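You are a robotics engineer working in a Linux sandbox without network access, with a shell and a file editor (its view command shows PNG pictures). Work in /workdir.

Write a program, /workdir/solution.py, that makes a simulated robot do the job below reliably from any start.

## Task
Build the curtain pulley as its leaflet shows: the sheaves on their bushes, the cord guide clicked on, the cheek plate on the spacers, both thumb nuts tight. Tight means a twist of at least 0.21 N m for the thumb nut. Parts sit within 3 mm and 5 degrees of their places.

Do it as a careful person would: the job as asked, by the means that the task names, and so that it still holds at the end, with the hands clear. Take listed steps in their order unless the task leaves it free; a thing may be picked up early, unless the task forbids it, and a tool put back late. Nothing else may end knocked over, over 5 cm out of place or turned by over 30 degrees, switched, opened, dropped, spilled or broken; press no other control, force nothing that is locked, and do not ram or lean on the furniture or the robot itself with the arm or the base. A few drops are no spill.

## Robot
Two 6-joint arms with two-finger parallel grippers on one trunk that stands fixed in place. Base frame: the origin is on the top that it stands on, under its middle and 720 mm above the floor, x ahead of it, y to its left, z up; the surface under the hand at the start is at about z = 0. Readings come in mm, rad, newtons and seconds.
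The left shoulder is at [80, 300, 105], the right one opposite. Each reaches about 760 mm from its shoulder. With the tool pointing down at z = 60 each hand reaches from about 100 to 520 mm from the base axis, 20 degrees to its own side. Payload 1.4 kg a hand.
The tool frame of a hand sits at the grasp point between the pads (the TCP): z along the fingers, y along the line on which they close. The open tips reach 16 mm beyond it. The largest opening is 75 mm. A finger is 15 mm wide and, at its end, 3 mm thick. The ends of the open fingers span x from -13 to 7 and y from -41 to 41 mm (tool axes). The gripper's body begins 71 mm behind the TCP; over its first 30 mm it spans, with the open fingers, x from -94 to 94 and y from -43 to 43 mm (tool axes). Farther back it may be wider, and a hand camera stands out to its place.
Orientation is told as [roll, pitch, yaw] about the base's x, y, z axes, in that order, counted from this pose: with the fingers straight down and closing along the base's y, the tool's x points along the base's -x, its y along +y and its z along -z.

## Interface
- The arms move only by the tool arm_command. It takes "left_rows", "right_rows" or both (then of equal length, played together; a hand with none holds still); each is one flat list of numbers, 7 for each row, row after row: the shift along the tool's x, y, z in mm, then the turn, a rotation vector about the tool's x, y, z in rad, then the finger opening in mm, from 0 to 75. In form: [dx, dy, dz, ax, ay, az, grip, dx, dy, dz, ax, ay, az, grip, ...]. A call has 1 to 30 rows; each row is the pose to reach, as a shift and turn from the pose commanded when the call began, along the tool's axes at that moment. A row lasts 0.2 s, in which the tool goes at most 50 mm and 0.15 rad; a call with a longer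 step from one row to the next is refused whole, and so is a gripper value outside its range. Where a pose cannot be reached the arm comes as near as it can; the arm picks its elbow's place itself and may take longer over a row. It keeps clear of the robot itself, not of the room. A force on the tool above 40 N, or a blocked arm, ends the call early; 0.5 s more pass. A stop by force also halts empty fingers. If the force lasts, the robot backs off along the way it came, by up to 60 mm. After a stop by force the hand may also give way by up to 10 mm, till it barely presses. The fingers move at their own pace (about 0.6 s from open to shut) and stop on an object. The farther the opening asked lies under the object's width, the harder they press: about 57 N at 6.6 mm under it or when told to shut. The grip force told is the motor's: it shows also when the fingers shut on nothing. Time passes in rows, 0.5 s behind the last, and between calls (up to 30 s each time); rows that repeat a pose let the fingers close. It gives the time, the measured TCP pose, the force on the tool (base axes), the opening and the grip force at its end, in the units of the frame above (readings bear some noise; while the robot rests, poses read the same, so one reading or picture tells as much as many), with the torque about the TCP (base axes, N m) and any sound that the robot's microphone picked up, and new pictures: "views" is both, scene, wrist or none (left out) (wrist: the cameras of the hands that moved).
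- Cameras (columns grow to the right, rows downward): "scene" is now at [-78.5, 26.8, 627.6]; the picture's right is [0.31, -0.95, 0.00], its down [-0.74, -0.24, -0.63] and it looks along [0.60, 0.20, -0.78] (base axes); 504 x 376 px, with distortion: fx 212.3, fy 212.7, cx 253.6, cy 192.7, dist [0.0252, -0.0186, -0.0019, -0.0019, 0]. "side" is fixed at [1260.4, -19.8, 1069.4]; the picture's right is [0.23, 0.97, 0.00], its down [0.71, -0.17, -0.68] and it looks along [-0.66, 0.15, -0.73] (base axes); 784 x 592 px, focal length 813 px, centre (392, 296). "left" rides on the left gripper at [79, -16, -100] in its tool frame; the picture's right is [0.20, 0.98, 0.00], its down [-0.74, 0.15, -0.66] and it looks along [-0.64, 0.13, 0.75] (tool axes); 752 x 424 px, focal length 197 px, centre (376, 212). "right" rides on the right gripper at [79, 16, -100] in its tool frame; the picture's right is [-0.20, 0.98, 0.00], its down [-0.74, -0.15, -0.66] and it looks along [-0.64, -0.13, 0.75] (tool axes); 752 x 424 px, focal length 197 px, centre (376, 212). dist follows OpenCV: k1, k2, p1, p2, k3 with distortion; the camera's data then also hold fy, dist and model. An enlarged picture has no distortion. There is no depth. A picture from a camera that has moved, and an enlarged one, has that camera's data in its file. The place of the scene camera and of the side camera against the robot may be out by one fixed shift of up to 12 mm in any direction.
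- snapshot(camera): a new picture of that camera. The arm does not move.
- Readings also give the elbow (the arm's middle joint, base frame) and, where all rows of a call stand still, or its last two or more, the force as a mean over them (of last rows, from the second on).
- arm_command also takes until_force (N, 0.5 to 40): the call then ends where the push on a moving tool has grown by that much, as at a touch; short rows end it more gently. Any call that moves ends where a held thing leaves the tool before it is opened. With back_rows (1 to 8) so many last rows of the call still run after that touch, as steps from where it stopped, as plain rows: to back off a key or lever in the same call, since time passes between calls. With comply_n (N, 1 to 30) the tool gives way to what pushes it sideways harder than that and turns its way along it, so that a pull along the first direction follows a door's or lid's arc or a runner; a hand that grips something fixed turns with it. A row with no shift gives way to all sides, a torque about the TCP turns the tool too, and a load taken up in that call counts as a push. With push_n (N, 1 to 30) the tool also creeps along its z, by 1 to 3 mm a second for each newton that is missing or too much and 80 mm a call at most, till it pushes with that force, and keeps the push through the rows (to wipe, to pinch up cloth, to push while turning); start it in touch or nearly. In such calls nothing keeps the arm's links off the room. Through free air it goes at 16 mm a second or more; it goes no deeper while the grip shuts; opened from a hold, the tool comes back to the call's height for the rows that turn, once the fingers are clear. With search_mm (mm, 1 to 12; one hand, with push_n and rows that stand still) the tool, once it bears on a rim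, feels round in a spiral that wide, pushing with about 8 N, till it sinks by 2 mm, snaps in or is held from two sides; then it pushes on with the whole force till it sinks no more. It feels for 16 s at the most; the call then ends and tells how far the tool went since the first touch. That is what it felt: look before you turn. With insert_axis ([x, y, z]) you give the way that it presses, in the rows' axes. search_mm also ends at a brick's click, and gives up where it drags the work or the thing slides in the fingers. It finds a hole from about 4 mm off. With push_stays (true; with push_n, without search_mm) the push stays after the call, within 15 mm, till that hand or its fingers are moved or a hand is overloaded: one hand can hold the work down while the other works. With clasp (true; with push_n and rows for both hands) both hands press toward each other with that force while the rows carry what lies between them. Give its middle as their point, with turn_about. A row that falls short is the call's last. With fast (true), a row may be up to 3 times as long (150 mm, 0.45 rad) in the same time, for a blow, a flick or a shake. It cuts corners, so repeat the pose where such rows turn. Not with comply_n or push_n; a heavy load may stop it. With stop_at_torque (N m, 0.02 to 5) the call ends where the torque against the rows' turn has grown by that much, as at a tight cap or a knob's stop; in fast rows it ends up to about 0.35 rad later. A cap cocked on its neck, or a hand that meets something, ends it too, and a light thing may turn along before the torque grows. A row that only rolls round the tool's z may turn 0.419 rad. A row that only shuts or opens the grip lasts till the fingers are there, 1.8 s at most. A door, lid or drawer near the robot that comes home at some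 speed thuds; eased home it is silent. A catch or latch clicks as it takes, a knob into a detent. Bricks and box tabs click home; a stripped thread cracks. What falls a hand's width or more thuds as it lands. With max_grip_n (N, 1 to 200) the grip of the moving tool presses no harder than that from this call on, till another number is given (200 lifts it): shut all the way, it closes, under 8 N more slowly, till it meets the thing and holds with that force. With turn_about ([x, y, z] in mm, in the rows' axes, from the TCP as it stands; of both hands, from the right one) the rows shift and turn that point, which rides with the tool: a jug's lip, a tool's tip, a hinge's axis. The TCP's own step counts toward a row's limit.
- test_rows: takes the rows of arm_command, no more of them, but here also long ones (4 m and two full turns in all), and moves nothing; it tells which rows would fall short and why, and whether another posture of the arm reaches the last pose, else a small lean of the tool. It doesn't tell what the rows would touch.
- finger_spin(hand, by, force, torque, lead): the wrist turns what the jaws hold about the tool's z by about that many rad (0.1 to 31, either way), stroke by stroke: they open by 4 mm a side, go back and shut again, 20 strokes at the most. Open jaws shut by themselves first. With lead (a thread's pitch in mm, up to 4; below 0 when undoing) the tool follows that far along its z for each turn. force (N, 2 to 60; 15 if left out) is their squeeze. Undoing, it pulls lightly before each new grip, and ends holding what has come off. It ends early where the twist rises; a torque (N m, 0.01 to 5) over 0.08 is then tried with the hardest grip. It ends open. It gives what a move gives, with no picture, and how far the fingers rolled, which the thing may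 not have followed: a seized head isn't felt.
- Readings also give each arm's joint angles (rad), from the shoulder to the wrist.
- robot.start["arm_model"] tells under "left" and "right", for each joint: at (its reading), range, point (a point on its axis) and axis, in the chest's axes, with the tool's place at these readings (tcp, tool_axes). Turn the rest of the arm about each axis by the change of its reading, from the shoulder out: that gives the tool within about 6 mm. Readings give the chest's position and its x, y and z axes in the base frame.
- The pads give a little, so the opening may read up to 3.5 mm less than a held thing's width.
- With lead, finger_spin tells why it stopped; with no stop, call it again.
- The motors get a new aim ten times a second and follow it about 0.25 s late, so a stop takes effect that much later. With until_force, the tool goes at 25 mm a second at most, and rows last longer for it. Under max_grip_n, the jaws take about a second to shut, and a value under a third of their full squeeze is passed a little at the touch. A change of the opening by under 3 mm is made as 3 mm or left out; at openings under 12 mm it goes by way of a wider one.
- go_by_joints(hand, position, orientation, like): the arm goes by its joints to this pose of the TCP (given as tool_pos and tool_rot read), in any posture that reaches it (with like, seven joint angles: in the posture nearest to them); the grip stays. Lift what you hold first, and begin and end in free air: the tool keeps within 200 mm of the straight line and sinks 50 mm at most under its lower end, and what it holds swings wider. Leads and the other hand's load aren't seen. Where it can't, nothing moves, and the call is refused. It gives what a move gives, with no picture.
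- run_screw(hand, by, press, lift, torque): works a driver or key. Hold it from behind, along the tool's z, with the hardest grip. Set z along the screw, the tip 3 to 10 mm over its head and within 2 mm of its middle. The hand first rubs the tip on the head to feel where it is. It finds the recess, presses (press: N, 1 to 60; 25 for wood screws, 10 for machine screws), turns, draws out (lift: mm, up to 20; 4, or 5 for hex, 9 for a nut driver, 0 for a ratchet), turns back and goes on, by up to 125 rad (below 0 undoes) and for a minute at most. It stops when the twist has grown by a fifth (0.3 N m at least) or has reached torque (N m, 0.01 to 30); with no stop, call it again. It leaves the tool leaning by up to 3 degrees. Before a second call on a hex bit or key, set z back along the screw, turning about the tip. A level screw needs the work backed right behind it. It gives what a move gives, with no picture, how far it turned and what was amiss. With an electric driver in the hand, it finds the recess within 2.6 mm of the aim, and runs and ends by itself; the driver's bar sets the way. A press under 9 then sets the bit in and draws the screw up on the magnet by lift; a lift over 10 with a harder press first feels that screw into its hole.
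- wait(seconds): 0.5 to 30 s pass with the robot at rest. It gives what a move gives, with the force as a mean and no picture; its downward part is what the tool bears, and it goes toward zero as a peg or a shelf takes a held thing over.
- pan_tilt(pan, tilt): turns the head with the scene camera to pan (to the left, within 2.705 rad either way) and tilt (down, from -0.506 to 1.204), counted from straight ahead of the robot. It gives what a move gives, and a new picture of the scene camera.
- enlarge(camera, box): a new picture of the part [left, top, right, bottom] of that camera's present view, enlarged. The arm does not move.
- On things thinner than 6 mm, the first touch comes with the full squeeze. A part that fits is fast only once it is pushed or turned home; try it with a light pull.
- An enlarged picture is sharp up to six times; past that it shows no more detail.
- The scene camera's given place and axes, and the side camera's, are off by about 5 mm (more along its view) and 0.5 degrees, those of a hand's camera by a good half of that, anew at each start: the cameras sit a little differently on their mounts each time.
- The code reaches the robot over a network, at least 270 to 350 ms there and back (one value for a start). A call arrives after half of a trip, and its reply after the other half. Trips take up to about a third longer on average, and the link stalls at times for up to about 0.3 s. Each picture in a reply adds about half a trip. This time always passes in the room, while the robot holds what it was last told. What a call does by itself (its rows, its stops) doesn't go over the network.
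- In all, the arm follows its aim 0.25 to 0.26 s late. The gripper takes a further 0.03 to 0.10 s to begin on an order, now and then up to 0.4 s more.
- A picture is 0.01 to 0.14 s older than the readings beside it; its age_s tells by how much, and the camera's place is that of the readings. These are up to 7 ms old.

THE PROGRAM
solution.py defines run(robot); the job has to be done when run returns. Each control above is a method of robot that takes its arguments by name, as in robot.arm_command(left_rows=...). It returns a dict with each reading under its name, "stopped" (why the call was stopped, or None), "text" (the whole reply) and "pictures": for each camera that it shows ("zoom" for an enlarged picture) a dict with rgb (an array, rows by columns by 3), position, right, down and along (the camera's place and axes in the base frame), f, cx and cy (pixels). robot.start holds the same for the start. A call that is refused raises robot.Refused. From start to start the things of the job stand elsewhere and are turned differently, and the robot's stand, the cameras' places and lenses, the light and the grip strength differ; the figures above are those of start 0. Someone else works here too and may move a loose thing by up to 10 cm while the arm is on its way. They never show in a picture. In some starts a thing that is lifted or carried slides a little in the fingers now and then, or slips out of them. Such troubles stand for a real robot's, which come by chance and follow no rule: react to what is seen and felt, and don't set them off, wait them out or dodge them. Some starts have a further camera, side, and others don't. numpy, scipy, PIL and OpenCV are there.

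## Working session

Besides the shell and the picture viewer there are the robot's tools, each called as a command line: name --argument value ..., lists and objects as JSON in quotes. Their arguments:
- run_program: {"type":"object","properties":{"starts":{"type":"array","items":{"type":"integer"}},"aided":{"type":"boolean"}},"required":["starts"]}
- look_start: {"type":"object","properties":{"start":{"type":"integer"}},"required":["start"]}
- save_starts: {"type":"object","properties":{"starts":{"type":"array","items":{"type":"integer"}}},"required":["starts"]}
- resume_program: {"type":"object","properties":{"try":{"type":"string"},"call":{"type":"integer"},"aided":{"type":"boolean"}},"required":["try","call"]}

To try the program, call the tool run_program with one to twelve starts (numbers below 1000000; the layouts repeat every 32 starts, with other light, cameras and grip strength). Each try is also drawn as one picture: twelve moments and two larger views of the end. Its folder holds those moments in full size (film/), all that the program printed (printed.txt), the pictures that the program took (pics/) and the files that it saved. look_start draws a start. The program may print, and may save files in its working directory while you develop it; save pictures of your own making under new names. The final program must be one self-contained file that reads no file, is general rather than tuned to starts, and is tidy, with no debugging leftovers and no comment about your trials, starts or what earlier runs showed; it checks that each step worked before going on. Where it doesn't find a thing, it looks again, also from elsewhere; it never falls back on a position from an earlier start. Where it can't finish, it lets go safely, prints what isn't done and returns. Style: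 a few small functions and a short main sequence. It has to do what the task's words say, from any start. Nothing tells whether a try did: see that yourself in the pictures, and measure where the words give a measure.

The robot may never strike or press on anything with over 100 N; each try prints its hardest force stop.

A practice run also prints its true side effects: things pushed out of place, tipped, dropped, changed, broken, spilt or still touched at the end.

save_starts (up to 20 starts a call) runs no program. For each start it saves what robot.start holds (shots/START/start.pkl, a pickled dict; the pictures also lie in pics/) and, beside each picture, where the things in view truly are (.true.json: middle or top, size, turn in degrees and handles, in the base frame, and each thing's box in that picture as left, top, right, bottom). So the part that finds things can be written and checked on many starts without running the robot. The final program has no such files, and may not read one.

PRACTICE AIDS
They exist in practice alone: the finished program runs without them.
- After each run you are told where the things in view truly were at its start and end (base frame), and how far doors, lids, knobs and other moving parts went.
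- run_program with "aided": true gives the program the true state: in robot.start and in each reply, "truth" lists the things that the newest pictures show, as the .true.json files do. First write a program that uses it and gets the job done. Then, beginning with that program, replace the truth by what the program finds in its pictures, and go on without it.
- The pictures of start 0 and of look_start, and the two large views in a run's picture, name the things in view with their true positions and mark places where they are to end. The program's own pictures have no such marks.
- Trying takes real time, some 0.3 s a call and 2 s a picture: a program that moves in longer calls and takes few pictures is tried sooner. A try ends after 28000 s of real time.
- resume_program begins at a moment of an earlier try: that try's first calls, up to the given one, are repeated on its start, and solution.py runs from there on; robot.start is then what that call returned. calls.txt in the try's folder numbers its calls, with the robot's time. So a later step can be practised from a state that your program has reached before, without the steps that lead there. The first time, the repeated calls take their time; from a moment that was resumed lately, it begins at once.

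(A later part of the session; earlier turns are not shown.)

```bash
cd /workdir && cat src/h_work.py src/w_main.py src/f_arm.py
```

```text
PARKED = np.array([1.9, 0.15, 0.8, 1.45, 0, 0])
TOP = np.array([(x, y, 10) for x in range(-20, 861, 20) for y in range(-640, 641, 20) if np.hypot(x - 60, abs(y) - 300) < 780])


class Bench:
    """The arms and all that is known of the things round them."""

    def __init__(self, robot):
        self.robot, self.arms = robot, [Arm(robot, name) for name in ("right", "left")]
        self.frame, self.fixtures, self.loose, self.seated, self.misses = None, {MAST: np.eye(4)}, [], [], []

    def parts(self, *without):
        return ([(thing.kind.shape, thing.T) for thing in self.loose if thing not in without]
                + [(seat.kind.shape, self.frame @ pose(seat.place)) for seat in self.seated])

    def obstacles(self, *without):
        return list(self.fixtures.items()) + [(FRAME, self.frame)] * (self.frame is not None) + self.parts(*without)

    def missing(self):
        """The kind of each part that is still needed and not known to lie anywhere."""
        kinds = [seat.kind for seat in STEPS if seat not in self.seated]
        for thing in self.loose:
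            if thing.kind in kinds:
                kinds.remove(thing.kind)
        return kinds

    def go(self, arm, q, *without):
        stopped = arm.follow(route(arm, q, self.obstacles(*without)))
        if stopped:
            raise Failure(f"the {arm.name} arm was stopped: {stopped}")

    def park(self, *arms):
        for arm in arms:
            goal = PARKED * (arm.side, 1, 1, 1, 1, 1)
            if np.abs(arm.angles() - goal).max() > 0.15:
                self.go(arm, goal)

    def travel(self, arm, T, *without):
        self.park(*[other for other in self.arms if other is not arm])
        self.go(arm, arm.solve(T), *without)


def scene_view(bench, pan, places, times):
    lens = View(bench.robot.pan_tilt(pan=pan, tilt=1.0)["pictures"]["scene"])
    return panorama(bench.robot, "scene", lens, places, times)


def rise(bench):
    """Find the leaflet, and lift both hands away from it and over its height."""
    for pan in (0, -0.4, 0.4):
        leaflet = find_leaflet(scene_view(bench, pan, TOP[:1], 1), [link for arm in bench.arms for link in arm.body()])
        if leaflet is not None:
            break
    else:
        raise Failure("the leaflet is not to be seen")
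    bench.fixtures[LEAFLET] = leaflet
    for arm in bench.arms:
        path = [arm.angles()]
        while len(path) < 15 and clearance(arm, path[-1], bench.obstacles(), OPEN) < 35:
            steps = [path[-1] + 0.03 * np.r_[unit(np.array(way)), 0, 0, 0] for way in itertools.product((-1, 0, 1), repeat=3)]
            path.append(max(steps, key=lambda q: clearance(arm, q, bench.obstacles(), OPEN)))
        arm.follow(path)
        bench.go(arm, np.r_[path[-1][0], PARKED[1:]])
    bench.fixtures[BEHIND] = leaflet


def take_in(bench, view, others, farthest=np.inf):
    """Add the missing parts that a view shows to the loose ones, the clearest first."""
    masks, others = colour_masks(view), others + [(shape, T) for shape, T in bench.obstacles() if shape is not REST]
    found = [fit for kind in {kind.name: kind for kind in bench.missing()}.values()
             for fit in find_parts(view, masks, kind, bench.frame, others)
             if norm(fit[0].middle - view.camera[:3, 3]) < farthest]
    for thing, _ in sorted(found, key=lambda fit: -fit[1]):
        apart = all(shape.distance(apply(inv(T), [thing.middle]))[0] > 4 for shape, T in bench.parts())
        if apart and thing.kind in bench.missing() and sum(norm(thing.middle - miss) < 8 for miss in bench.misses) < 2:
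            bench.loose.append(thing)
            if thing.stance[2, 3] == BATTENS:
                bench.fixtures[REST] = levelled(thing.stance)


def place_leaflet(bench, view, others):
    """Find the leaflet anew in a wide view, and measure its pose in a close one."""
    T = find_leaflet(scene_view(bench, 0, TOP[:1], 1), others)
    T, _ = refine([view], LEAFLET, bench.fixtures[LEAFLET] if T is None else T, UPRIGHT, others, 20)
    bench.fixtures[LEAFLET] = bench.fixtures[BEHIND] = levelled(T)


def survey(bench):
    """Find the frame and the loose parts with the scene camera. Returns which places of the top it showed."""
    built = functools.reduce(lambda shape, seat: shape.joined(seat.kind.shape, seat.place), bench.seated, FRAME)
    for pan in (0, 0.4, -0.4):
        view = scene_view(bench, pan, TOP, 5)
        frame = find_frame(view, built, bench.frame)
        if frame is not None:
            break
    else:
        raise Failure("the frame is not to be seen")
    view.camera = shifted(view.camera, -EZ * frame[2, 3])
    if bench.frame is not None and norm(frame[:2, 3] - bench.frame[:2, 3]) > 10:
        for arm in bench.arms:
            arm.errors, arm.doubt = np.zeros(18), DOUBT
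    bench.frame, bodies = levelled(frame), [link for arm in bench.arms for link in arm.body()]
    place_leaflet(bench, view, bodies)
    known, bench.loose = bench.loose, []
    hiding = bodies + [(shape, T) for shape, T in bench.obstacles() if shape is not REST]
    take_in(bench, view, bodies)
    for thing in known:
        if thing.kind in bench.missing() and not shows(view, np.array([thing.middle]), hiding)[0]:
            bench.loose.append(thing)
    return shows(view, TOP, hiding)


def lookouts(bench, arm, count):
    """Poses of a hand, high over the top and in free air, each with its joint angles and its camera's view."""
    found, obstacles = [], bench.obstacles()
    for _ in range(count):
        q = RANDOM.uniform((-1.3, -0.4, 0.9, 0.3, -0.5, -2), (1.3, 1.3, 2.2, 1.45, 0.5, 2))
        T, lens = arm.chain(q)[-1], copy.copy(arm.lens)
        lens.camera = T @ arm.mount
        if 120 < T[2, 3] < 300 and T[2, 2] < -0.6 and clearance(arm, q, obstacles, OPEN) > 35:
            found.append((q, T, lens))
    return found


def explore(bench, shown):
    """Look for missing parts with the hands' cameras, first near a missed one and out of the scene camera's sight."""
    wanted = np.where(shown, 0.1, 1.0) * np.exp(-(norm(TOP - bench.frame[:3, 3]) / 480) ** 6)
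    for place in bench.misses[-1:]:
        wanted *= 1 + 20 * (norm(TOP - place) < 130)
    for shape, T in bench.obstacles():
        wanted *= shape.distance(apply(inv(T), TOP)) > 5
    options = []
    for arm in bench.arms:
        for _, T, lens in lookouts(bench, arm, 600):
            near = shows(lens, TOP, [(hand_shape(OPEN), T)] + bench.obstacles()) & (norm(TOP - lens.camera[:3, 3]) < 430)
            options.append((arm, T, near))
    for _ in range(10):
        if not bench.missing():
            break
        arm, T, near = max(options, key=lambda option: wanted @ option[2])
        arm.grip(OPEN)
        bench.travel(arm, T)
        arm.lens.camera = arm.tool() @ arm.mount
        take_in(bench, panorama(bench.robot, arm.name, arm.lens, TOP[near], 2.5), [arm.hand()], 500)
        wanted[near] *= 0.05


def frame_viewpoints(bench, arm, count):
    """Tool poses, far apart and in a short round, from which the hand's camera sees most of the frame."""
    options = [(q, T) for q, T, lens in lookouts(bench, arm, 12000)
               if np.all(np.abs(lens.project(bench.frame[:3, 3]) - lens.centre + (0, 45)) < (70, 45))
               and norm(lens.camera[:3, 3] - bench.frame[:3, 3]) < 380]
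    if len(options) < count:
        raise Failure(f"the {arm.name} hand finds no place to look at the frame from")
    chosen = [min(options, key=lambda option: norm(option[1][:3, 3] - bench.frame[:3, 3]))]
    while len(chosen) < count:
        chosen.append(max(options, key=lambda option: min(norm((option[0] - q) * (2, 1, 1, 1, 1, 0.5)) for q, _ in chosen)))
    return [T for _, T in chosen[:1] + sorted(chosen[1:], key=lambda option: option[0][5])]


def fit_errors(arm, sightings):
    """The arm's errors that best explain where the tool truly was at some joint angles."""
    spread = np.repeat([0.04, 0.04, 12, 0.015, 0.7, 0.004], 3)

    def misfit(x):
        gaps = [inv(T) @ arm.chain(q, x * spread)[-1] for q, T in sightings]
        return np.concatenate([np.r_[D[:3, 3] / 0.5, turn_of(D) / 0.002] for D in gaps] + [x])

    return least_squares(misfit, arm.errors / spread, loss="soft_l1", f_scale=2).x * spread


def tune(bench, arm):
    """Learn where the camera sits from a look at the fingers, and the arm's errors from looks at the frame."""
    arm.grip(OPEN)
    looks, mounts, sightings = [], [], []
    for T in frame_viewpoints(bench, arm, 6):
        bench.travel(arm, T)
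        shape, tool = arm.hand()
        if len(mounts) < 2:
            view = arm.look(apply(tool, (0, 0, -5)), 58)
            seen, score = best_fit(view, shape, [tool], 12, [5, 5, 5, 0.003, 0.003, 0.003], level=False)
            mounts.append((score, inv(seen) @ view.camera))
            arm.mount = max(mounts, key=lambda mount: mount[0])[1]
        looks.append((arm.angles(), arm.look(bench.frame[:3, 3], 135)))
        sightings = []
        for q, view in looks:
            tool = arm.chain(q)[-1]
            view.camera = tool @ arm.mount
            others = [(shape, tool)] + bench.parts()
            F, score = refine([view], FRAME, bench.frame, LOOSE, others, 6)
            if score < 0.8:
                guesses = [bench.frame @ pose(axes=turn(v)) for v in RANDOM.normal(0, 0.04, (40, 3))]
                F, score = best_fit(view, FRAME, guesses, 70, LOOSE, others, level=False, reach=8, keep=6)
            if score > 0.75:
                sightings.append((q, bench.frame @ inv(F) @ tool))
        arm.errors = fit_errors(arm, sightings)
    if sum(norm(arm.chain(q)[-1][:3, 3] - T[:3, 3]) < 3 for q, T in sightings) < 4:
        arm.errors = np.zeros(18)
        raise Failure(f"the {arm.name} hand's camera did not make out the frame")
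    arm.doubt = 0


def withdraw(bench):
    """Lift the hands out from among the things, the empty ones open, and park the arms."""
    for arm in bench.arms:
        if arm.load and arm.grip(0) < 10:
            arm.load = None
        if arm.tool()[2, 3] < 95:
            if not arm.load:
                arm.grip(max(arm.gap, arm.value("finger_gap") + 10))
            arm.move(backed(arm.tool(), HOVER), pace=0.4)
    bench.park(*bench.arms)


def take_stock(bench):
    """Find out afresh where everything is, and be ready with both hands empty."""
    if LEAFLET not in bench.fixtures:
        rise(bench)
    withdraw(bench)
    shown = survey(bench)
    for arm in bench.arms:
        if arm.load:
            put_aside(bench, arm)
    for arm in bench.arms:
        if arm.doubt:
            tune(bench, arm)
    return shown


def do_step(bench, seat):
    """Seat one part. After any trouble, take stock and go on from how things then are."""
    for arm in bench.arms:
        arm.heard = ""
    for attempt in range(7):
        try:
            there = False
            if attempt or bench.frame is None:
                shown = take_stock(bench)
                there = attempt and seat.kind in bench.missing() and settle(bench, come_over(bench, seat, 10).arm, seat)
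                if not there:
                    explore(bench, shown)
            if not (there or settle(bench, put_on(bench, seat), seat)):
                raise Failure(f"the {seat.kind.name} is not seen on its pins")
            if seat.kind is NUT:
                tighten(bench, seat)
            return bench.seated.append(seat)
        except Failure as trouble:
            print(f"Trouble: {trouble}.")
    raise Failure(f"the {seat.kind.name} could not be fitted")


def run(robot):
    bench = Bench(robot)
    try:
        for seat in STEPS:
            do_step(bench, seat)
        print("The pulley is built.")
    except (Failure, robot.Refused) as trouble:
        print(f"Stopped: {trouble}. Not done: {', '.join(seat.kind.name for seat in STEPS if seat not in bench.seated)}.")
    with contextlib.suppress(Failure, robot.Refused):
        for arm in bench.arms:
            if arm.load and arm.grip(0) > 10:
                put_aside(bench, arm)
        if bench.frame is not None:
            withdraw(bench)


OPEN = 75.0
DOUBT = 20.0  # mm of extra room that an arm keeps until its errors are known
FINGER = np.array([(-62, -61, 28), (-12.9, -26.5, 7.8), (15.2, -7.7, 3.1)])  # z, back edge's x and thickness
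FOOT = Shape(rods=[(0, 0, 45, 0, 120)])
ARM_BALLS = ([(1, 0, 0, z, 48) for z in np.linspace(40, UPPER, 6)]
             + [(2, -58 * s, 0, FORE - 238 * s, 46) for s in np.linspace(0, 1, 7)]
             + [(3, 0, 0, 70, 40), (3, -45, 0, 70, 40), (5, 0, 0, 35, 37), (5, 0, 0, 62, 37)]
             + [(6, x, y, -84, 20) for x in (-78, -55, -32, -10) for y in (-28, 0, 28)])


@functools.lru_cache(None)
def hand_shape(gap):
    """The gripper at an opening, in the tool's frame."""
    lines, hulls = [], [corners((-94, -45, -130), (6, 45, -62))]
    for flip in ((1, 1, 1), (1, -1, 1)):
        slices = [corners((back, 0, z), (5.6, thickness, z)) for z, back, thickness in FINGER]
        edges = [(5.2, 3.2, 14.4), (5.7, 7.75, -12.9), (5.9, 22.9, -49)], [(5.2, 0.2, 15.3), (-7.7, 0, 14), (-46, 0, -41)]
        lines += [(edge + EY * gap / 2) * flip for edge in edges]
        hulls += [(a + b + EY * gap / 2) * flip for a, b in zip(slices, slices[1:])]
    return Shape(lines=lines, hulls=hulls, step=0.5)


@functools.lru_cache(None)
def body_balls(side, gap):
    """Balls that fill an arm, each as its link, its place on that link and its radius."""
    balls = ARM_BALLS + [(6, 79 - 16 * k, (3 * k - 16) * side, -100 - 5 * k, 10 if k else 19) for k in range(5)]
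    for z in (13.7, 10, 5, -1, -8, -16, -26, -38, -52):
        back, r = np.interp(z, FINGER[:, 0], FINGER[:, 1]), np.interp(z, FINGER[:, 0], FINGER[:, 2]) / 2
        balls += [(6, x, s * (gap / 2 + r), z, r) for s in (-1, 1) for x in np.linspace(back + r, 5.6 - r, 4)]
    return np.array(balls)


@functools.lru_cache(None)
def link_shape(side, link):
    """A rough hull round one link of an arm."""
    balls = body_balls(side, OPEN) * (1, 1, 1, 1, 0.7)
    return Shape(hulls=[[p for _, *middle, r in balls[balls[:, 0] == link] for p in corners(middle - r, middle + r)]])


class Arm:
    """An arm with its hand camera. Poses are true ones: errors holds how they differ from the readings."""

    def __init__(self, robot, name):
        self.robot, self.name, self.side = robot, name, 1 if name == "left" else -1
        self.reply, self.lens = robot.start, View(robot.start["pictures"][name])
        self.told_mount = self.mount = inv(self.reading()) @ self.lens.told
        self.errors, self.doubt = np.zeros(18), DOUBT
        self.aim, self.gap, self.load, self.heard = self.reading(), OPEN, None, ""

    def value(self, name):
        return np.array(self.reply[f"{self.name}_{name}"])

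    def reading(self):
        return pose(self.value("tool_pos"), Rotation.from_euler("xyz", self.value("tool_rot")).as_matrix() @ DOWN)

    def angles(self):
        return joints(self.side, self.reading())

    def offsets(self, errors):
        """The errors as joint offsets, a move of the arm's foot and a move of the tool."""
        foot = pose((60, 300 * self.side, 0))
        return (errors[:6], foot @ pose(errors[6:9], turn(errors[9:12])) @ inv(foot),
                pose(errors[12:15], turn(errors[15:])))

    def chain(self, q, errors=None):
        bias, foot, tip = self.offsets(self.errors if errors is None else errors)
        chain = foot @ np.array(links(self.side, q + bias))
        chain[-1] = chain[-1] @ tip
        return chain

    def tool(self):
        return self.chain(self.angles())[-1]

    def solve(self, T):
        bias, foot, tip = self.offsets(self.errors)
        return joints(self.side, inv(foot) @ T @ inv(tip)) - bias

    def follow(self, path, pace=1.0, touching=False, **options):
        """Go through a list of joint angles, by straight lines of the tool. Returns why the arm stopped, if it did.

        The way is counted from where the tool is, or with touching, from where it was last told to be, so that the
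        soft arm pushes by as much as the goal lies beyond what it touches.
        """
        poses = [self.aim if touching else self.reading()]
        for q in path:
            A, B = poses[-1], links(self.side, q)[-1]
            count = int(max(norm(B[:3, 3] - A[:3, 3]) / 45, norm(turn_of(inv(A) @ B)) / 0.135) / pace) + 1
            poses += [blend(A, B, (k + 1) / count) for k in range(count)]
        for first in range(1, len(poses), 30):
            steps = [inv(poses[first - 1]) @ T for T in poses[first:first + 30]]
            rows = [float(x) for D in steps for x in (*D[:3, 3], *turn_of(D), self.gap)]
            self.reply = self.robot.arm_command(**{f"{self.name}_rows": rows}, **options)
            self.heard += self.reply["text"]
            if self.reply["stopped"]:
                self.aim = self.reading()
                return self.reply["stopped"]
        self.aim = poses[-1]
        return None

    def push(self, *poses, force=0, pace=0.1, **options):
        """Go through poses in touch with something, and bear down with a force besides: one for all, or one for each."""
        path = zip(map(self.solve, poses), np.broadcast_to(force, len(poses)))
        return self.follow([q + give(self.side, q, -EZ * newtons) for q, newtons in path], pace, True, **options)

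    def move(self, T, within=None, **options):
        """Move straight to a pose; with within, go on correcting until the tool is that near."""
        for _ in range(4):
            stopped = self.follow([self.solve(T)], **options)
            if stopped or within is None or norm(self.tool()[:3, 3] - T[:3, 3]) < within:
                break
        return stopped

    def grip(self, gap):
        self.gap = float(min(gap, OPEN))
        self.follow([joints(self.side, self.aim)] * 2, touching=True)
        return self.value("finger_gap")

    def hand(self):
        """The gripper's shape and pose as it hides things."""
        return hand_shape(round(float(self.value("finger_gap")), 1)), self.tool()

    def body(self):
        """The shapes and poses of the whole arm as it hides things."""
        chain = self.chain(self.angles())
        return [(FOOT, chain[0])] + [(link_shape(self.side, link), chain[link]) for link in (1, 2, 3, 5, 6)]

    def look(self, place, radius):
        """An enlarged view from the hand's camera of a ball around a place."""
        self.lens.camera = self.tool() @ self.mount
        reach = radius * self.lens.f / norm(place - self.lens.camera[:3, 3])
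        half = self.lens.size / 2 * np.clip(reach * 2 / self.lens.size[1], 1 / 6, 1)
        middle = np.clip(self.lens.project(place), half, self.lens.size - half)
        box = [int(a) for a in (*(middle - half), *(middle + half))]
        return View(self.robot.enlarge(camera=self.name, box=box)["pictures"]["zoom"], self.lens.camera)
```

```bash
cd /workdir && cat src/i_hands.py
```

```text
def look_at(arm, kind, T, margin):
    return arm.look(middle_of(kind, T), kind.size[0] * 0.4 + margin + 6)


def close_on(arm, kind, rest, T):
    """Grip a part that is seen at T."""
    arm.grip(0)
    if abs(arm.value("finger_gap") - rest.width + 1) > 5:
        raise Failure(f"the {kind.name} is not in the hand")
    held = inv(arm.tool()) @ T
    arm.load = (kind, shifted(held, -EY * middle_of(kind, held)[1]))


def see_thing(bench, arm, thing, guess):
    """Measure the pose of a loose thing from close by. None if it is not as expected, but is seen round about."""
    kind, middle = thing.kind, middle_of(thing.kind, guess)
    spread = [4, 4, 4, 0.008, 0.008, 0.1 if kind.period or not thing.upright else 0.001]
    angles = (0,) if thing.upright or is_bar(kind) else (0, 0.2, -0.2, 0.4, -0.4)
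    guesses = [G for a in angles for G in spun(kind, yawed(a, middle) @ shifted(guess, -middle))]
    view, others = look_at(arm, kind, guess, 14), [arm.hand()] + bench.obstacles(thing)
    T, _ = best_fit(view, kind.shape, guesses, 14, spread, others, level=False)
    T, score = polish(view, kind.shape, [T], spread, others)
    if score > 0.62:
        return T
    bench.loose.remove(thing)
    bench.misses.append(thing.middle)
    take_in(bench, arm.look(middle, 120), [arm.hand()], 300)
    if kind in bench.missing():
        raise Failure(f"the {kind.name} is not where it was")
    return None


def pick(bench, carry):
    """Look at a thing from close by, grip it and lift it. False if it lies too differently for that carry."""
    thing, arm, kind, guess = carry.thing, carry.arm, carry.thing.kind, carry.start @ carry.hold
    arm.grip(thing.rest.width + 18)
    bench.travel(arm, backed(carry.start, HOVER))
    T = see_thing(bench, arm, thing, guess)
    if T is None:
        return False
    target = T @ yawed(0 if is_bar(kind) else heading(inv(T) @ guess)) @ inv(carry.hold)
    if norm(turn_of(inv(carry.start) @ target)) > 0.2:
        bench.loose[bench.loose.index(thing)] = Thing(kind, thing.rest, T, thing.stance[2, 3])
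        return False
    for height, within in ((22, 1.5), (8, None), (0, 1.0)):
        arm.move(backed(target, height), within)
    close_on(arm, kind, thing.rest, T)
    bench.loose.remove(thing)
    arm.move(backed(target, HOVER))
    return True


def see_load(bench, arm):
    """Measure how the part sits in the hand. Returns the view."""
    (kind, hold), (fingers, tool) = arm.load, arm.hand()
    view, others = look_at(arm, kind, tool @ hold, 12), [(fingers, tool)] + bench.obstacles()
    spread = [3, 0.7, 3, 0.01, 0.05, 0.01] if kind is not NUT else [3, 0.7, 3, 0.03, 0.05, 0.05]
    T, _ = refine([view], kind.shape, tool @ hold, spread, others, 2.5, tool[:3, :3])
    T, score = polish(view, kind.shape, [tool @ hold, T], spread, others, tool[:3, :3])
    if score < 0.72:
        guesses = [G for a in np.arange(-0.6, 0.61, 0.1) for G in spun(kind, tool @ pose(axes=turn(EY * a)) @ hold)]
        slid, _ = best_fit(view, kind.shape, guesses, 12, spread, others, False, keep=5, axes=tool[:3, :3])
        slid, other = polish(view, kind.shape, [slid], spread, others, tool[:3, :3])
        T, score = (slid, other) if other > score + 0.05 else (T, score)
    if score < 0.55 or arm.value("finger_gap") < 10:
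        raise Failure(f"the {kind.name} is not seen in the hand")
    arm.load = (kind, inv(tool) @ T)
    return view


def see_seat(bench, arm, seat, views, others):
    """Measure the pose of a seat from where the hand is."""
    views, others = [arm.look(apply(bench.frame, seat.place), 90)] + views, [arm.hand()] + bench.parts() + others
    spread = [4, 4, 4, 0.02, 0.02, 0.02]
    frame, score = refine(views, FRAME, bench.frame, spread, others, 3)
    if score < 0.7:
        guesses = [bench.frame @ yawed(a) for a in np.linspace(-0.2, 0.2, 15)]
        frame, _ = best_fit(views[0], FRAME, guesses, 25, LOOSE, others, False, 4, 5)
        frame, score = refine(views, FRAME, frame, spread, others, 2)
    if score < 0.6:
        raise Failure("the frame is not where it was")
    if norm(frame[:2, 3] - bench.frame[:2, 3]) > 6 or abs(heading(inv(bench.frame) @ frame)) > 0.04:
        bench.frame = levelled(frame)
    return frame @ pose(seat.place)


def sight(bench, arm, seat):
    """The pose that the held part is to have in its seat, and how far above that it is."""
    view = see_load(bench, arm)
    held = arm.tool() @ arm.load[1]
    place = see_seat(bench, arm, seat, [view], [(seat.kind.shape, held)])
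    local = inv(place) @ held
    angle = np.round(heading(local) / np.pi) * np.pi if is_bar(seat.kind) else heading(local)
    return place @ yawed(angle), local[2, 3]


def swayed(arm, goal, height, side=0.0, tilt=0.0, lane=0.0):
    """The tool's pose that holds the part over its goal: shifted and tilted toward one finger, and shifted across that."""
    toward = unit(arm.tool()[:3, 1] * (1, 1, 0))
    across = np.cross(EZ, toward)
    return pose(apply(goal, EZ * height) + toward * side + across * lane, turn(across * tilt) @ goal[:3, :3]) @ inv(arm.load[1])


def line_up(bench, arm, seat, rim):
    """Bring the held part just over its pins. Returns the pose that it is to have in its seat."""
    goal, height = sight(bench, arm, seat)
    for above in (10, 3, 3)[bool(height < rim + 12):]:
        arm.move(swayed(arm, goal, rim + above), 1.0)
        goal, height = sight(bench, arm, seat)
        if above == 3 and norm((inv(goal) @ arm.tool() @ arm.load[1])[:2, 3]) < 1:
            break
    return goal


def enter(bench, arm, seat):
    """Start the held part on its pins: straight, or else tilted and slid to and fro over them till its bore catches."""
    rim = seat.entry - seat.place[2]
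    sweep = [(3, 1), (0, 1), (-3, 1), (-6, 1), (-4, 0), (-3, -1), (0, -1), (3, -1), (6, -1), (4, 0)]
    for lanes in ((0, 2, -2), (1, -1, 3, -3), (0, -2, 2)):
        goal = line_up(bench, arm, seat, rim)
        for lane in (None,) * (seat.kind.shape is not SHEAVE) + lanes:
            if lane is None:
                arm.push(*[swayed(arm, goal, rim + z) for z in (2, -2, -5)], force=(0, 0, 2), pace=0.05)
            else:
                path = [swayed(arm, goal, rim - 1, side, 0.13 * tilt, lane) for side, tilt in sweep]
                arm.push(swayed(arm, goal, rim + 2, 3, 0.13, lane), *path, swayed(arm, goal, rim - 3),
                         force=[0] + [3] * (len(path) + 1), pace=0.4)
            goal, height = sight(bench, arm, seat)
            if height < rim - 3:
                return goal, height
        arm.push(swayed(arm, goal, rim + 6))
    raise Failure(f"the {seat.kind.name} did not go on")


def has_clicked(bench):
    return any(sound in arm.heard for arm in bench.arms for sound in ("snap", "click"))


def is_down(bench, seat, height, slack):
    """Whether a part at a height over its seat is as far down as pushing gets it. The guide has to have clicked."""
    return height < slack + THREAD * (seat.kind is NUT) and (has_clicked(bench) or seat.kind is not GUIDE)


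def turn_over(bench, arm):
    """Lift the guide off its pegs and lay it on its side, so that it is next stood on its other face."""
    arm.push(arm.tool(), pace=0.2)
    arm.move(shifted(arm.tool(), EZ * 45), pace=0.2)
    arm.load = (GUIDE, arm.load[1] @ pose(EZ * GUIDE.size[2], turn(EX * np.pi)))
    put_aside(bench, arm, GUIDE.rests[1:])


def work_down(bench, arm, seat, goal, height):
    """Slide the held part down its pins; where it sticks, rock it under a growing push. Returns whether it stays on.

    The guide looks the same either way up but clicks only one way: if the hardest push brings no click, it is taken off.
    """
    depth, hold, forces = THREAD * (seat.kind is NUT), arm.load[1], [0, 2, 5, 8, 11, 14, 17, 21, 25, 29, 33]
    rocking = [(0, 0)] + [(0, 1), (-1, 1), (-1, 0), (0, -1), (1, -1), (1, 0)] * 2 + [(0, 0)]
    try:
        while forces:
            before, share = height, np.clip((height - depth) / 5, 0, 1)
            if forces[0]:
                arm.push(*[swayed(arm, goal, height - 3, 6 * share * side, 0.11 * share * tilt) for side, tilt in rocking],
                         force=forces[0], pace=0.5)
            if not forces[0] or (share == 1 and seat.kind.shape is not SHEAVE):
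                arm.push(arm.tool(), swayed(arm, goal, depth - 3), pace=0.12, until_force=6)
            goal, height = sight(bench, arm, seat)
            if is_down(bench, seat, height, 1.0) or norm(turn_of(inv(hold) @ arm.load[1])[:2]) > 0.1:
                break
            if height > before - 2 or not forces[0]:
                forces.pop(0)
    except Failure:
        let_go(arm)
        raise
    if seat.kind is GUIDE and len(forces) < 3 and height < 3 and not has_clicked(bench):
        turn_over(bench, arm)
        return False
    let_go(arm)
    return True


def let_go(arm):
    """Stop pushing, open the fingers and draw back."""
    arm.push(arm.tool(), pace=0.2)
    arm.grip(arm.value("finger_gap") + 10)
    arm.load = None
    tool = arm.tool()
    arm.push(tool @ pose((0, 0, -18)), backed(tool, HOVER), pace=0.3)


def see_seated(bench, arm, seat):
    """The pose of a seat, and that of the part on its pins or None, as seen from the open hand."""
    kind, T = seat.kind, bench.frame @ pose(seat.place)
    view = look_at(arm, kind, T, 20)
    place = see_seat(bench, arm, seat, [], [(kind.shape, T)])
    heights = np.arange(0, seat.entry - seat.place[2] + 1, 3)
    others = [arm.hand(), (FRAME, place @ inv(pose(seat.place)))] + bench.parts()
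    spread = [1, 1, 3, 0.03, 0.03, 0.1 if kind is NUT else 0.005]
    fits = [best_fit(view, kind.shape, spun(kind, place @ pose(EZ * z)), 2.5, spread, others, False, 1.5, 1) for z in heights]
    T, _ = max(fits, key=lambda fit: fit[1] - norm((inv(place) @ fit[0])[:2, 3]) / 25)
    T, score = polish(view, kind.shape, [T], spread, others)
    return place, T if score > 0.6 and norm((inv(place) @ T)[:2, 3]) < 3 else None


def come_over(bench, seat, height):
    """Bring an open hand over a part that is at a height on its pins. Returns the carry by which it would hold it."""
    rest = seat.kind.rests[0]
    carry = plan_seating(bench, Thing(seat.kind, rest, bench.frame @ pose(seat.place), seat.place[2] + height), seat)
    if carry.arm is None:
        raise Failure(f"there is no room to take the {seat.kind.name} on its pins")
    carry.arm.grip(rest.width + 14)
    bench.travel(carry.arm, backed(carry.start, HOVER + 10))
    return carry


def settle(bench, arm, seat):
    """See that a part is down on its pins; if it is not, take it again and work it down. False if it is not there."""
    place, T = see_seated(bench, arm, seat)
    for _ in range(4):
        if T is None:
            return False
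        local = inv(place) @ T
        if is_down(bench, seat, local[2, 3], 1.8) and local[2, 2] > np.cos(0.07):
            return True
        carry = come_over(bench, seat, local[2, 3])
        arm = carry.arm
        place, T = see_seated(bench, arm, seat)
        if T is not None:
            level = pose(T[:3, 3], (carry.start @ carry.hold)[:3, :3])
            T = T @ yawed(0 if is_bar(seat.kind) else heading(inv(T) @ level))
            for height, within in ((22, 1.5), (0, 1.0)):
                arm.move(backed(level @ inv(carry.hold), height), within, pace=0.4)
            close_on(arm, seat.kind, seat.kind.rests[0], T)
            if not work_down(bench, arm, seat, *sight(bench, arm, seat)):
                return False
            place, T = see_seated(bench, arm, seat)
    raise Failure(f"the {seat.kind.name} does not go down")


def set_down(bench, arm, end, rest):
    """Set the held part down on the top, where the tool at end holds it, to lie in a rest."""
    kind, hold = arm.load
    bench.travel(arm, backed(end, HOVER))
    with contextlib.suppress(Failure):
        see_load(bench, arm)
    lowest = apply(end @ arm.load[1], kind.shape.points)[:, 2].min()
    for height in (8, 0):
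        arm.move(backed(shifted(end, -EZ * lowest), height), 1.5, pace=0.3)
    let_go(arm)
    bench.loose.append(Thing(kind, rest, end @ hold))


def put_aside(bench, arm, rests=None):
    """Set the held part down wherever there is room, in the first of some rests that the hand can give it."""
    (kind, hold), near = arm.load, np.array([300, 150 * arm.side, 0])
    for rest in rests or kind.rests:
        spots = free_spots(bench, Thing(kind, rest, pose(near)), near)
        ends = [best_pose(arm, landings(kind, rest, spot, rests is not None) @ inv(hold), bench.obstacles(), rest.width + 10,
                          lambda T: backed(T, HOVER), arm.load) for spot in spots]
        _, end = cheapest((cost + k / 2, T) for k, (cost, T) in enumerate(ends))
        if end is not None:
            return set_down(bench, arm, end, rest)
    raise Failure(f"there is no room to put the {kind.name} down")


def fetch(bench, seat):
    """Pick up a part for a seat, setting it down elsewhere first where it lies badly. Returns the carry."""
    for _ in range(6):
        things = [thing for thing in bench.loose if thing.kind is seat.kind]
        if not things:
            raise Failure(f"no {seat.kind.name} is to be found")
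        direct = cheapest(plan_seating(bench, thing, seat) for thing in things)
        cost, first, rest = cheapest(plan_staging(bench, thing, seat) for thing in things) if direct.cost > 9 else (9, None, None)
        if cost + 2 < direct.cost:
            if pick(bench, first):
                set_down(bench, first.arm, first.end, rest)
        elif not direct.arm:
            bench.misses += [thing.middle for thing in things]
            break
        elif pick(bench, direct):
            return direct
    raise Failure(f"no hand can bring the {seat.kind.name} to its seat")


def put_on(bench, seat):
    """Fetch a part and put it on its pins. Returns the arm that did it."""
    for _ in range(3):
        carry = fetch(bench, seat)
        bench.travel(carry.arm, shifted(carry.end, EZ * (max(seat.entry + 14, 64) - seat.place[2])))
        if work_down(bench, carry.arm, seat, *enter(bench, carry.arm, seat)):
            return carry.arm
    raise Failure(f"the {seat.kind.name} does not click on")


def plan_strokes(bench, seat):
    """The arm, the hold and the headings of the longest clockwise stroke that turns a nut on its stud."""
    place, obstacles, options = bench.frame @ pose(seat.place), bench.obstacles(), []
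    angles = np.arange(2 * np.pi, -2 * np.pi, -0.13)
    for (cost, hold), arm in itertools.product(holds(Thing(NUT, NUT.rests[0], place, seat.place[2]), False)[:11], bench.arms):
        free = [best_pose(arm, [place @ yawed(a) @ inv(hold)], obstacles, 42, lambda T: backed(T, HOVER))[0] < 12 for a in angles]
        for ok, run in itertools.groupby(zip(free, angles), lambda pair: pair[0]):
            stroke = [a for _, a in run][1:-1]
            if ok and len(stroke) > 4:
                options.append((cost + 100 / min(len(stroke), 25), arm, hold, stroke[max(len(stroke) - 25, 0) // 2:][:25]))
    if not options:
        raise Failure("no hand can turn the thumb nut")
    return cheapest(options)[1:]


def twist(arm, path, stride):
    """Turn the held nut along a path, by strides while it runs freely. Returns how far along it got, and the torque."""
    done, torque = 0, 0.0
    while done < len(path) - 1 and torque < TIGHT:
        ahead = path[done + 1:done + 1 + (stride if torque < 0.16 else 1)]
        arm.push(*ahead, force=3, pace=1)
        done, axis = done + len(ahead), arm.tool()[:3, 2]
        torque = arm.value("ft_torque") @ axis / axis[2]
    return done, torque


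def tighten(bench, seat):
    """Screw a nut down, stroke by stroke, until it is tight."""
    arm, hold, angles = plan_strokes(bench, seat)
    advance = (angles[0] - angles[-1]) / (2 * np.pi) * PITCH
    arm.grip(42)
    bench.travel(arm, backed(bench.frame @ yawed(angles[0], seat.place + EZ * THREAD) @ inv(hold), HOVER))
    for _ in range(int(THREAD / advance) + 8):
        place, T = see_seated(bench, arm, seat)
        if T is None:
            raise Failure("the thumb nut is not seen on its stud")
        height = (inv(place) @ T)[2, 3]
        path = [place @ yawed(a, EZ * max(height - 1, 0)) @ inv(hold) for a in angles]
        arm.move(path[0], 1.5, pace=0.5)
        arm.grip(0)
        done, torque = twist(arm, path, len(path) if height - advance > 1.7 else 2)
        arm.push(arm.tool(), pace=0.5)
        arm.grip(42)
        if torque >= TIGHT and height - advance < 2.5:
            return arm.move(backed(arm.tool(), HOVER), pace=0.5)
        arm.push(*[shifted(T, EZ * 2) for T in path[done::-1]], pace=1)
    raise Failure("the thumb nut does not come tight")
```

```bash
cd /workdir && cat src/e_find.py; cat dev/t_fall.py dev/t_plan.py dev/env.py dev/ed.py dev/mk.sh dev/ts.sh
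```

```text
FLAT, LOOSE, UPRIGHT = [15, 15, 15, 0.01, 0.01, 0.1], [30, 30, 30, 0.1, 0.1, 0.1], [30, 30, 3, 0.005, 0.005, 0.1]


def stitch(tiles):
    """One picture from enlarged parts of the same view."""
    f = np.mean([t["f"] for t in tiles])
    corners = np.array([(np.array([(0, 0), t["rgb"].shape[1::-1]]) - (t["cx"], t["cy"])) * f / t["f"] for t in tiles])
    low = corners[:, 0].min(0)
    size = tuple((corners[:, 1].max(0) - low).astype(int))
    total, weights = np.zeros(size[::-1] + (3,), np.float32), np.full(size[::-1], 1e-3, np.float32)
    for tile, (corner, _) in zip(tiles, corners):
        k = f / tile["f"]
        move = np.c_[np.eye(2) * k, corner - low + (k - 1) / 2]
        ramps = [np.minimum(np.arange(n), np.arange(n)[::-1]) for n in tile["rgb"].shape[:2]]
        weight = cv2.warpAffine(np.minimum.outer(*ramps).astype(np.float32), move, size)
        total += cv2.warpAffine(tile["rgb"], move, size, flags=cv2.INTER_CUBIC) * weight[..., None]
        weights += weight
    return dict(tiles[0], rgb=(total / weights[..., None] + 0.5).astype(np.uint8), f=f, cx=-low[0], cy=-low[1])


def colour_masks(view):
    """Where the picture has each of the parts' colours, judged against the wood of the top."""
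    logs = np.log(cv2.GaussianBlur(view.rgb, (0, 0), 0.8).astype(np.float32) + 10)
    tones = np.dstack([logs[..., 0] - logs[..., 1], logs[..., 2] - logs[..., 1], logs.mean(2)])
    some = tones[::5, ::5].reshape(-1, 3)
    warmth = some[:, 0] - some[:, 1]
    wood = np.median(some[warmth > 0.6 * np.percentile(warmth, 90)], 0)
    red, blue, light = np.moveaxis(tones - wood, 2, 0)
    plain = (blue > 0.14) & (blue < 0.45) & (red < -0.06)
    return {"red": (red > 0.35) & (blue > -0.05), "blue": (blue > 0.5) & (red < -0.25),
            "yellow": (blue < -0.2) & (red < 0.15), "bronze": (blue < -0.22) & (red > 0.02),
            "grey": plain, "pale": plain & (light > -0.05), "dark": plain & (light < -0.05)}


def blobs(view, mask, height, width, count, others=()):
    """The places at a height where a patch of that width stands out from its surroundings in a mask."""
    step = max(1.5, width / 10)
    grid = np.stack(np.meshgrid(np.arange(-120, 880, step), np.arange(-720, 720, step), [height]), -1)[:, :, 0]
    pixels = view.project(grid)
    plan = view.sample(pixels, mask.astype(np.float32))[..., 0] * view.within(pixels)
    score = cv2.GaussianBlur(plan, (0, 0), 0.35 * width / step) - cv2.GaussianBlur(plan, (0, 0), 0.9 * width / step)
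    span = int(width / step) | 1
    peaks = (score == cv2.dilate(score, np.ones((span, span)))) & (score > 0.03)
    places = grid[peaks][np.argsort(-score[peaks])]
    for other, U in others:
        places = places[~other.hides(apply(inv(U), places), apply(inv(U), view.camera[:3, 3]), 2)]
    return places[:count]


def best_fit(view, shape, guesses, radius, spread=FLAT, others=(), level=True, reach=2.5, keep=3, axes=np.eye(3)):
    """The pose near the guesses at which a shape fits best, and its score."""
    middle = apply(guesses[0], shape.points.mean(0))
    part = view.around(middle, radius + norm(shape.points - shape.points.mean(0)).max())
    fits = [refine([part], shape, T, spread, others, reach, axes) for T in seek(part, shape, guesses, radius, others, level, keep)]
    return max(fits, key=lambda fit: fit[1], default=(guesses[0], 0.0))


def polish(view, shape, poses, spread, others, axes=np.eye(3)):
    """The best of close fits from nearer and farther than some poses, as edges side by side may pass for one another."""
    rays = [(T, unit(apply(T, shape.points.mean(0)) - view.camera[:3, 3])) for T in poses]
    fits = [refine([view], shape, shifted(T, ray * s), spread, others, 1, axes) for T, ray in rays for s in (0, -2, 2, -4, 4)]
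    return max(fits, key=lambda fit: fit[1])


def find_frame(view, shape, last):
    """The pose of the frame, whose shape includes what is on it: near where it last was, or else at a dark patch."""
    for place in [last[:3, 3] for _ in range(last is not None)] + list(blobs(view, colour_masks(view)["dark"], DECK, 130, 4)):
        guesses = [yawed(a, place * (1, 1, 0)) for a in np.radians(np.arange(0, 360, 4))]
        T, score = best_fit(view, shape, guesses, 50 if last is None else 110, reach=4)
        if score > 0.55:
            return T
    return None


def find_leaflet(view, others):
    """The leaflet's pose, or None: where its face best covers what is pale and the most of its edges fit."""
    eye, pale = view.camera[:3, 3], colour_masks(view)["pale"].astype(np.float32) - 0.4
    grid = np.mgrid[0:view.size[1]:4, 0:view.size[0]:4][::-1].transpose(1, 2, 0)
    shown = shows(view, eye + 1500 * unit(view.ray(grid.reshape(-1, 2))), others).reshape(grid.shape[:2])
    pale *= cv2.resize(shown.astype(np.float32), tuple(view.size))
    sheet = np.array([(u, v, 0) for u in np.linspace(-231, 231, 12) for v in np.linspace(-15, 315, 12)])
    inside = (np.abs(sheet[:, 0]) < 210) & (np.abs(sheet[:, 1] - 150) < 150)
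    weights = np.where(inside, 1 / inside.sum(), -0.7 / (~inside).sum())
    places, covers = np.array([(x, y, 0) for x in range(250, 800, 15) for y in range(-400, 400, 15)]), []
    for face in (yawed(a) @ LEAN for a in np.radians(np.arange(-200, 21, 5))):
        facing = places[(eye - places) @ face[:3, 2] > 100]
        scores = view.sample(view.project(apply(face, sheet) + facing[:, None]), pale)[..., 0] @ weights if len(facing) else []
        covers += [(scores[k], yawed(heading(face), facing[k])) for k in np.argsort(scores)[-12:]]
    fits = []
    for _, T in sorted(covers, key=lambda option: -option[0])[:120:3]:
        T, score = refine([view], LEAFLET, T, UPRIGHT, others, 25)
        fits.append((len(view.outline(LEAFLET, T, others)[0]) * (score - 0.72), T))
    evidence, T = max(fits, key=lambda fit: fit[0])
    return levelled(T) if evidence > 15 else None


def coloured(view, mask, shape, T):
    """The share of a shape's picture that a mask covers."""
    area = np.zeros(view.size[::-1], np.uint8)
    cv2.fillConvexPoly(area, cv2.convexHull(view.project(apply(T, shape.points)).astype(np.int32)), 1)
    return mask[area > 0].sum() / max(area.sum(), 1)


def has_bore(view, thing):
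    """Whether the end of a spacer that faces the camera is a bright ring round a dark hole."""
    z = 24.0 * (apply(inv(thing.T), view.camera[:3, 3])[2] > 12)
    hole, ring = (view.sample(view.project(apply(thing.T, circle((0, 0, z), r)))).mean(1) for r in (2, 7))
    return np.percentile(ring, 15) > 1.2 * np.median(hole)


def fit_thing(view, kind, rest, place, others):
    """The part in one rest that best fits near a place on the ground, and its score."""
    period = kind.period if abs(rest.T[2, 2]) > 0.99 or is_bar(kind) else 2 * np.pi
    guesses = [yawed(a, place) @ rest.T for a in np.arange(0, period + 0.01, min(0.2, 10 / kind.size[0]))]
    spread, ground = [8, 8, 0.1, 0.003, 0.003, 0.2 if period else 0.001], place[2]
    T, score = best_fit(view, kind.shape, guesses, 0.5 * kind.size[0] + 10, spread, others)
    if kind is PLATE:
        battens = refine([view], REST, levelled(T), [3, 2, 0.1, 0.003, 0.003, 0.01], others + [(kind.shape, T)], 2)[1]
        flat, other = refine([view], kind.shape, pose(view.on_level(view.project(T[:3, 3]), 0), T[:3, :3]), spread, others, 2)
        if other > score + battens - 0.5:
            T, score, ground = flat, other, 0
    shown = len(view.outline(kind.shape, T, others)[0]) / max(len(view.outline(kind.shape, T)[0]), 40)
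    thing = Thing(kind, rest, T, ground)
    if kind is SPACER:
        score += 0.1 if has_bore(view, thing) else -0.1
    return thing, score * min(shown / 0.6, 1) + 0.12 * (kind.shape is SHEAVE)


def find_parts(view, masks, kind, frame, others):
    """The parts of a kind that a view shows, each with a score."""
    found, mask = [], masks[kind.colour]
    for place in blobs(view, mask, min(kind.size[1:]), kind.size[1], 16 if kind.colour in ("grey", "pale") else 6, others):
        if any(norm(thing.middle[:2] - place[:2]) < kind.size[0] / 2 and score > 0.9 for thing, score in found):
            continue
        on_deck = FRAME.distance(apply(inv(frame), [(*place[:2], 5)]))[0] < 0
        best, place[2] = (None, 0.7), BATTENS if kind is PLATE else DECK * on_deck
        for rest in kind.rests:
            if best[1] < 0.9:
                thing, score = fit_thing(view, kind, rest, place, others)
                if score > best[1] + 0.03 and coloured(view, mask, kind.shape, thing.T) > 0.15:
                    best = (thing, score)
        found += [best] if best[0] else []
    return found


def panorama(robot, camera, lens, places, times):
    """An enlarged view, tile by tile, of the part of a camera's picture that shows some places."""
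    pixels = np.clip(lens.project(places), 0, lens.size - 1)
    tile, low = (lens.size / times).astype(int), pixels.min(0).astype(int)
    cells = np.unique((pixels - low) // (tile - 3), axis=0)
    boxes = [[int(a) for a in (*corner, *(corner + tile))] for corner in np.minimum(low + cells * (tile - 3), lens.size - tile)]
    return View(stitch([robot.enlarge(camera=camera, box=box)["pictures"]["zoom"] for box in boxes]), lens.camera)


def shows(view, places, others):
    """Which places a view shows."""
    shown = view.within(view.project(places), 12)
    for shape, T in others:
        shown &= ~shape.hides(apply(inv(T), places), apply(inv(T), view.camera[:3, 3]), 10)
    return shown
from t_plan import *
rng=np.random.default_rng(int(sys.argv[1])); res={}
for n in range(int(sys.argv[2])):
    i=int(rng.integers(32)); k,r=[(0,1),(1,1),(0,2),(4,1),(8,1),(8,2),(1,0),(0,1)][n%8]; b=ready(i); seat=STEPS[k]; kind=seat.kind
    for s in STEPS[:k]:
        b.seated.append(s); L=[t for t in b.loose if t.kind is s.kind]
        if L: b.loose.remove(L[0])
    b.loose=[t for t in b.loose if t.kind is not kind]
    while True:
        P=np.r_[b.frame[:2,3]+rng.normal(0,130,2),0]; deck=FRAME.distance(apply(inv(b.frame),[(*P[:2],5)]))[0]<-.1
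        th=Thing(kind,kind.rests[r],yawed(rng.uniform(0,6.3),P)@kind.rests[r].T,DECK*deck); pts=apply(th.T,kind.shape.points)
        if all(sh.distance(apply(inv(T),pts)).min()>-.3 for sh,T in b.obstacles()) and apply(inv(b.fixtures[LEAFLET]),P)[1]<0: break
    b.loose.append(th); t0=time.time(); o=chain(b,seat,th)
    print('%d %s%d %s%s L%.0f: %s t%.0f'%(i,kind.name.split()[-1][:3],r,apply(inv(b.frame),P)[:2].round().astype(int),'D'*int(deck),-apply(inv(b.fixtures[LEAFLET]),P)[1],o,time.time()-t0),end=' | ',flush=True)
from env import *
import time
def ready(i):
    b=bench_of(i)
    if b.frame is None: b=load_ck(sorted(glob.glob('/workdir/runs/033_start58/ck_*'))[0]); b.seated=[]
    b.fixtures[BEHIND]=b.fixtures[LEAFLET]
    for a in b.arms: a.doubt=0
    return b
def chain(b,seat,only=None):
    out=''
    for k in range(4):
        things=[t for t in b.loose if t.kind is seat.kind and (only is None or t is only)]
        if not things: return 'none'
        direct=cheapest(plan_seating(b,t,seat) for t in things)
        if direct.cost>9:
            st=cheapest(plan_staging(b,t,seat) for t in things)
            if st[0]+2<direct.cost:
                new=Thing(seat.kind,st[2],st[1].end@st[1].hold); only=only and new
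                out+='<%s%.0f>'%(st[1].arm.name[0],st[1].cost); b.loose=[new if t is st[1].thing else t for t in b.loose]; continue
        out+='%s%.0f'%(direct.arm.name[0] if direct.arm else 'XXX',direct.cost); break
    b.loose.remove(direct.thing or things[0]); return out
if __name__=='__main__':
  for i in map(int,sys.argv[1:]):
    b=ready(i); t0=time.time(); out=[]
    for seat in STEPS:
        out.append(chain(b,seat))
        if seat.kind is NUT:
            a,h,an=plan_strokes(b,seat); out.append('[%s%d/%.0f]'%(a.name[0],len(an),np.degrees(np.arccos(-h[2,2]))))
        b.seated.append(seat)
    print(i,' '.join(out),'t%.0f'%(time.time()-t0),flush=True)
import pickle, sys, glob, json, os
for _f in sorted(glob.glob('/workdir/src/[a-w]_*.py')): exec(compile(open(_f).read(),_f,'exec'))
np.set_printoptions(precision=3,suppress=True,linewidth=160)
def readT(s,h): return pose(s[h+'_tool_pos'],Rotation.from_euler('xyz',s[h+'_tool_rot']).as_matrix()@DOWN)
from sheet import sheet
def draw(v,items,others=(),k=1,crop=None):
    im=cv2.resize(v.rgb[:,:,::-1].copy(),None,fx=k,fy=k,interpolation=cv2.INTER_CUBIC); allp=[]
    for sh,T in items:
        _,px,_=v.outline(sh,T,others); allp.append(px)
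        for u in px: cv2.circle(im,(int(round(((u[0]+.5)*k-.5)*4)),int(round(((u[1]+.5)*k-.5)*4))),2,(0,255,0),-1,cv2.LINE_8,2)
    if crop:
        p=np.vstack(allp)*k
        if len(p):
            c=((p.min(0)+p.max(0))/2).astype(int); h=int(max(p.max(0)-p.min(0))/2*crop)+5
            im=cv2.copyMakeBorder(im,h,h,h,h,0)[c[1]:c[1]+2*h,c[0]:c[0]+2*h]
    return im
TRUE = {'bronze bush':BUSH,'red sheave wheel':RED,'white sheave wheel':WHITE,'spacer sleeve':SPACER,'cord guide':GUIDE,'cheek plate':PLATE,'thumb nut':NUT}
_s=open('/workdir/src/x_log.py').read(); exec(_s[_s.index('def true_bench'):_s.index('import io, base64')])
class Fake:
    def __init__(s,i):
        from load import start
        s.start=start(i)
def bench_of(i):
    from load import truth
    b=Bench(Fake(i)); true_bench(b,truth(i)); return b
def load_ck(f):
    g=globals(); cwd=os.getcwd(); g['CLOCK']=[0]
    if 'restore' not in g: exec(_s[_s.index('import io, base64'):_s.index('def tell')],g)
    class R: pass
    return restore(R(),open(f).read())
def pic(f):
    j=json.load(open(f.replace('.png','.json'))); j={k:np.array(v) if isinstance(v,list) else v for k,v in j.items()}
    return dict(j,rgb=cv2.imread(f)[:,:,::-1].copy())
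def sub(f,a,b,n=1):
    s=open(f).read(); assert s.count(a)>=1,(f,a); assert n!=1 or s.count(a)==1,(f,a,s.count(a)); open(f,'w').write(s.replace(a,b))
def cut(f,a,b,new):
    s=open(f).read(); i=s.index(a); j=s.index(b,i) if b else len(s); open(f,'w').write(s[:i]+new+s[j:])
A,B,C,D,E,F,G,H,I,W,X,M=['/workdir/src/'+n+'.py' for n in 'a_base b_kin c_vision d_things e_find f_arm g_plan h_work i_hands w_main x_log x_main2'.split()]
#!/bin/bash
# dev/mk.sh MAIN [CHECKPOINT_FILE] : all modules + logging + a dev main ; dev/mk.sh : the final program
cd /workdir; M=$(ls src/[a-w]_*.py)
if [ -n "$1" ]; then cat $M src/x_log.py src/$1.py > solution.py; if [ -n "$2" ]; then echo "CK='$(cat $2)'" >> solution.py; else echo "CK=None" >> solution.py; fi; else cat $M > solution.py; fi
python3 -m py_compile solution.py && wc -l solution.py; rm -rf __pycache__
#!/usr/bin/env python3
# very compact trace: dev/ts.sh RUNDIR...   (one line per step)
import sys,re,glob
def nums(l): return [float(x) for x in re.findall(r'-?\d+\.?\d*',l)]
for d in sys.argv[1:] or [sorted(glob.glob('/workdir/runs/*/'))[-1]]:
    out=d.rstrip('/').split('/')[-1]+':'; low=[]
    for l in open(d+'/trace.txt'):
        w=l.split(); 
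        if len(w)<2: continue
        k=w[1]; r=l.split(None,2)[2].strip() if len(w)>2 else ''
        if k=='CHECKPOINT': out+=' |%s%s'%(w[2],w[3][:3] if w[3] not in('cord','cheek','thumb') else w[4][:3])
        elif k=='plan': out+=' %s%s%s'%(w[2],w[3],w[4] if w[4]!='t0' else '')
        elif k=='sight': out+=' %.0f'%nums(r)[2]
        elif k=='seated': out+=' S%s'%('NONE' if 'NONE' in r else '%.1f'%nums(r)[2])
        elif k=='twisted': out+='' if float(w[3])<.16 else '(T%s)'%w[3]
        elif k=='work_down': out+=' W' if '->' not in l else ''
        elif k in('set_down','put_aside','come_over','survey') and '->' not in l: out+=' <%s>'%k
        elif k=='found': out+=' MISS'+l.split('MISSING')[1].strip() if '[]' not in l else ''
        elif k=='!!': out+=' !!'+r[:110]
        elif k=='STOPPED' and 'changed by as' not in l: out+=' STOP('+r[-45:]+')'
        elif k=='TEXT': out+=' {'+r[:30]+'}'
        elif k=='END': out+=' END'+r
        elif k=='fit' and nums(r.split(']')[1])[0]<.68 and '|' in out: out+=' ?%s%s:%.2f'%(w[2][:3],re.findall(r'\d+',r)[0],nums(r.split(']')[1])[0])
    print(out)
```

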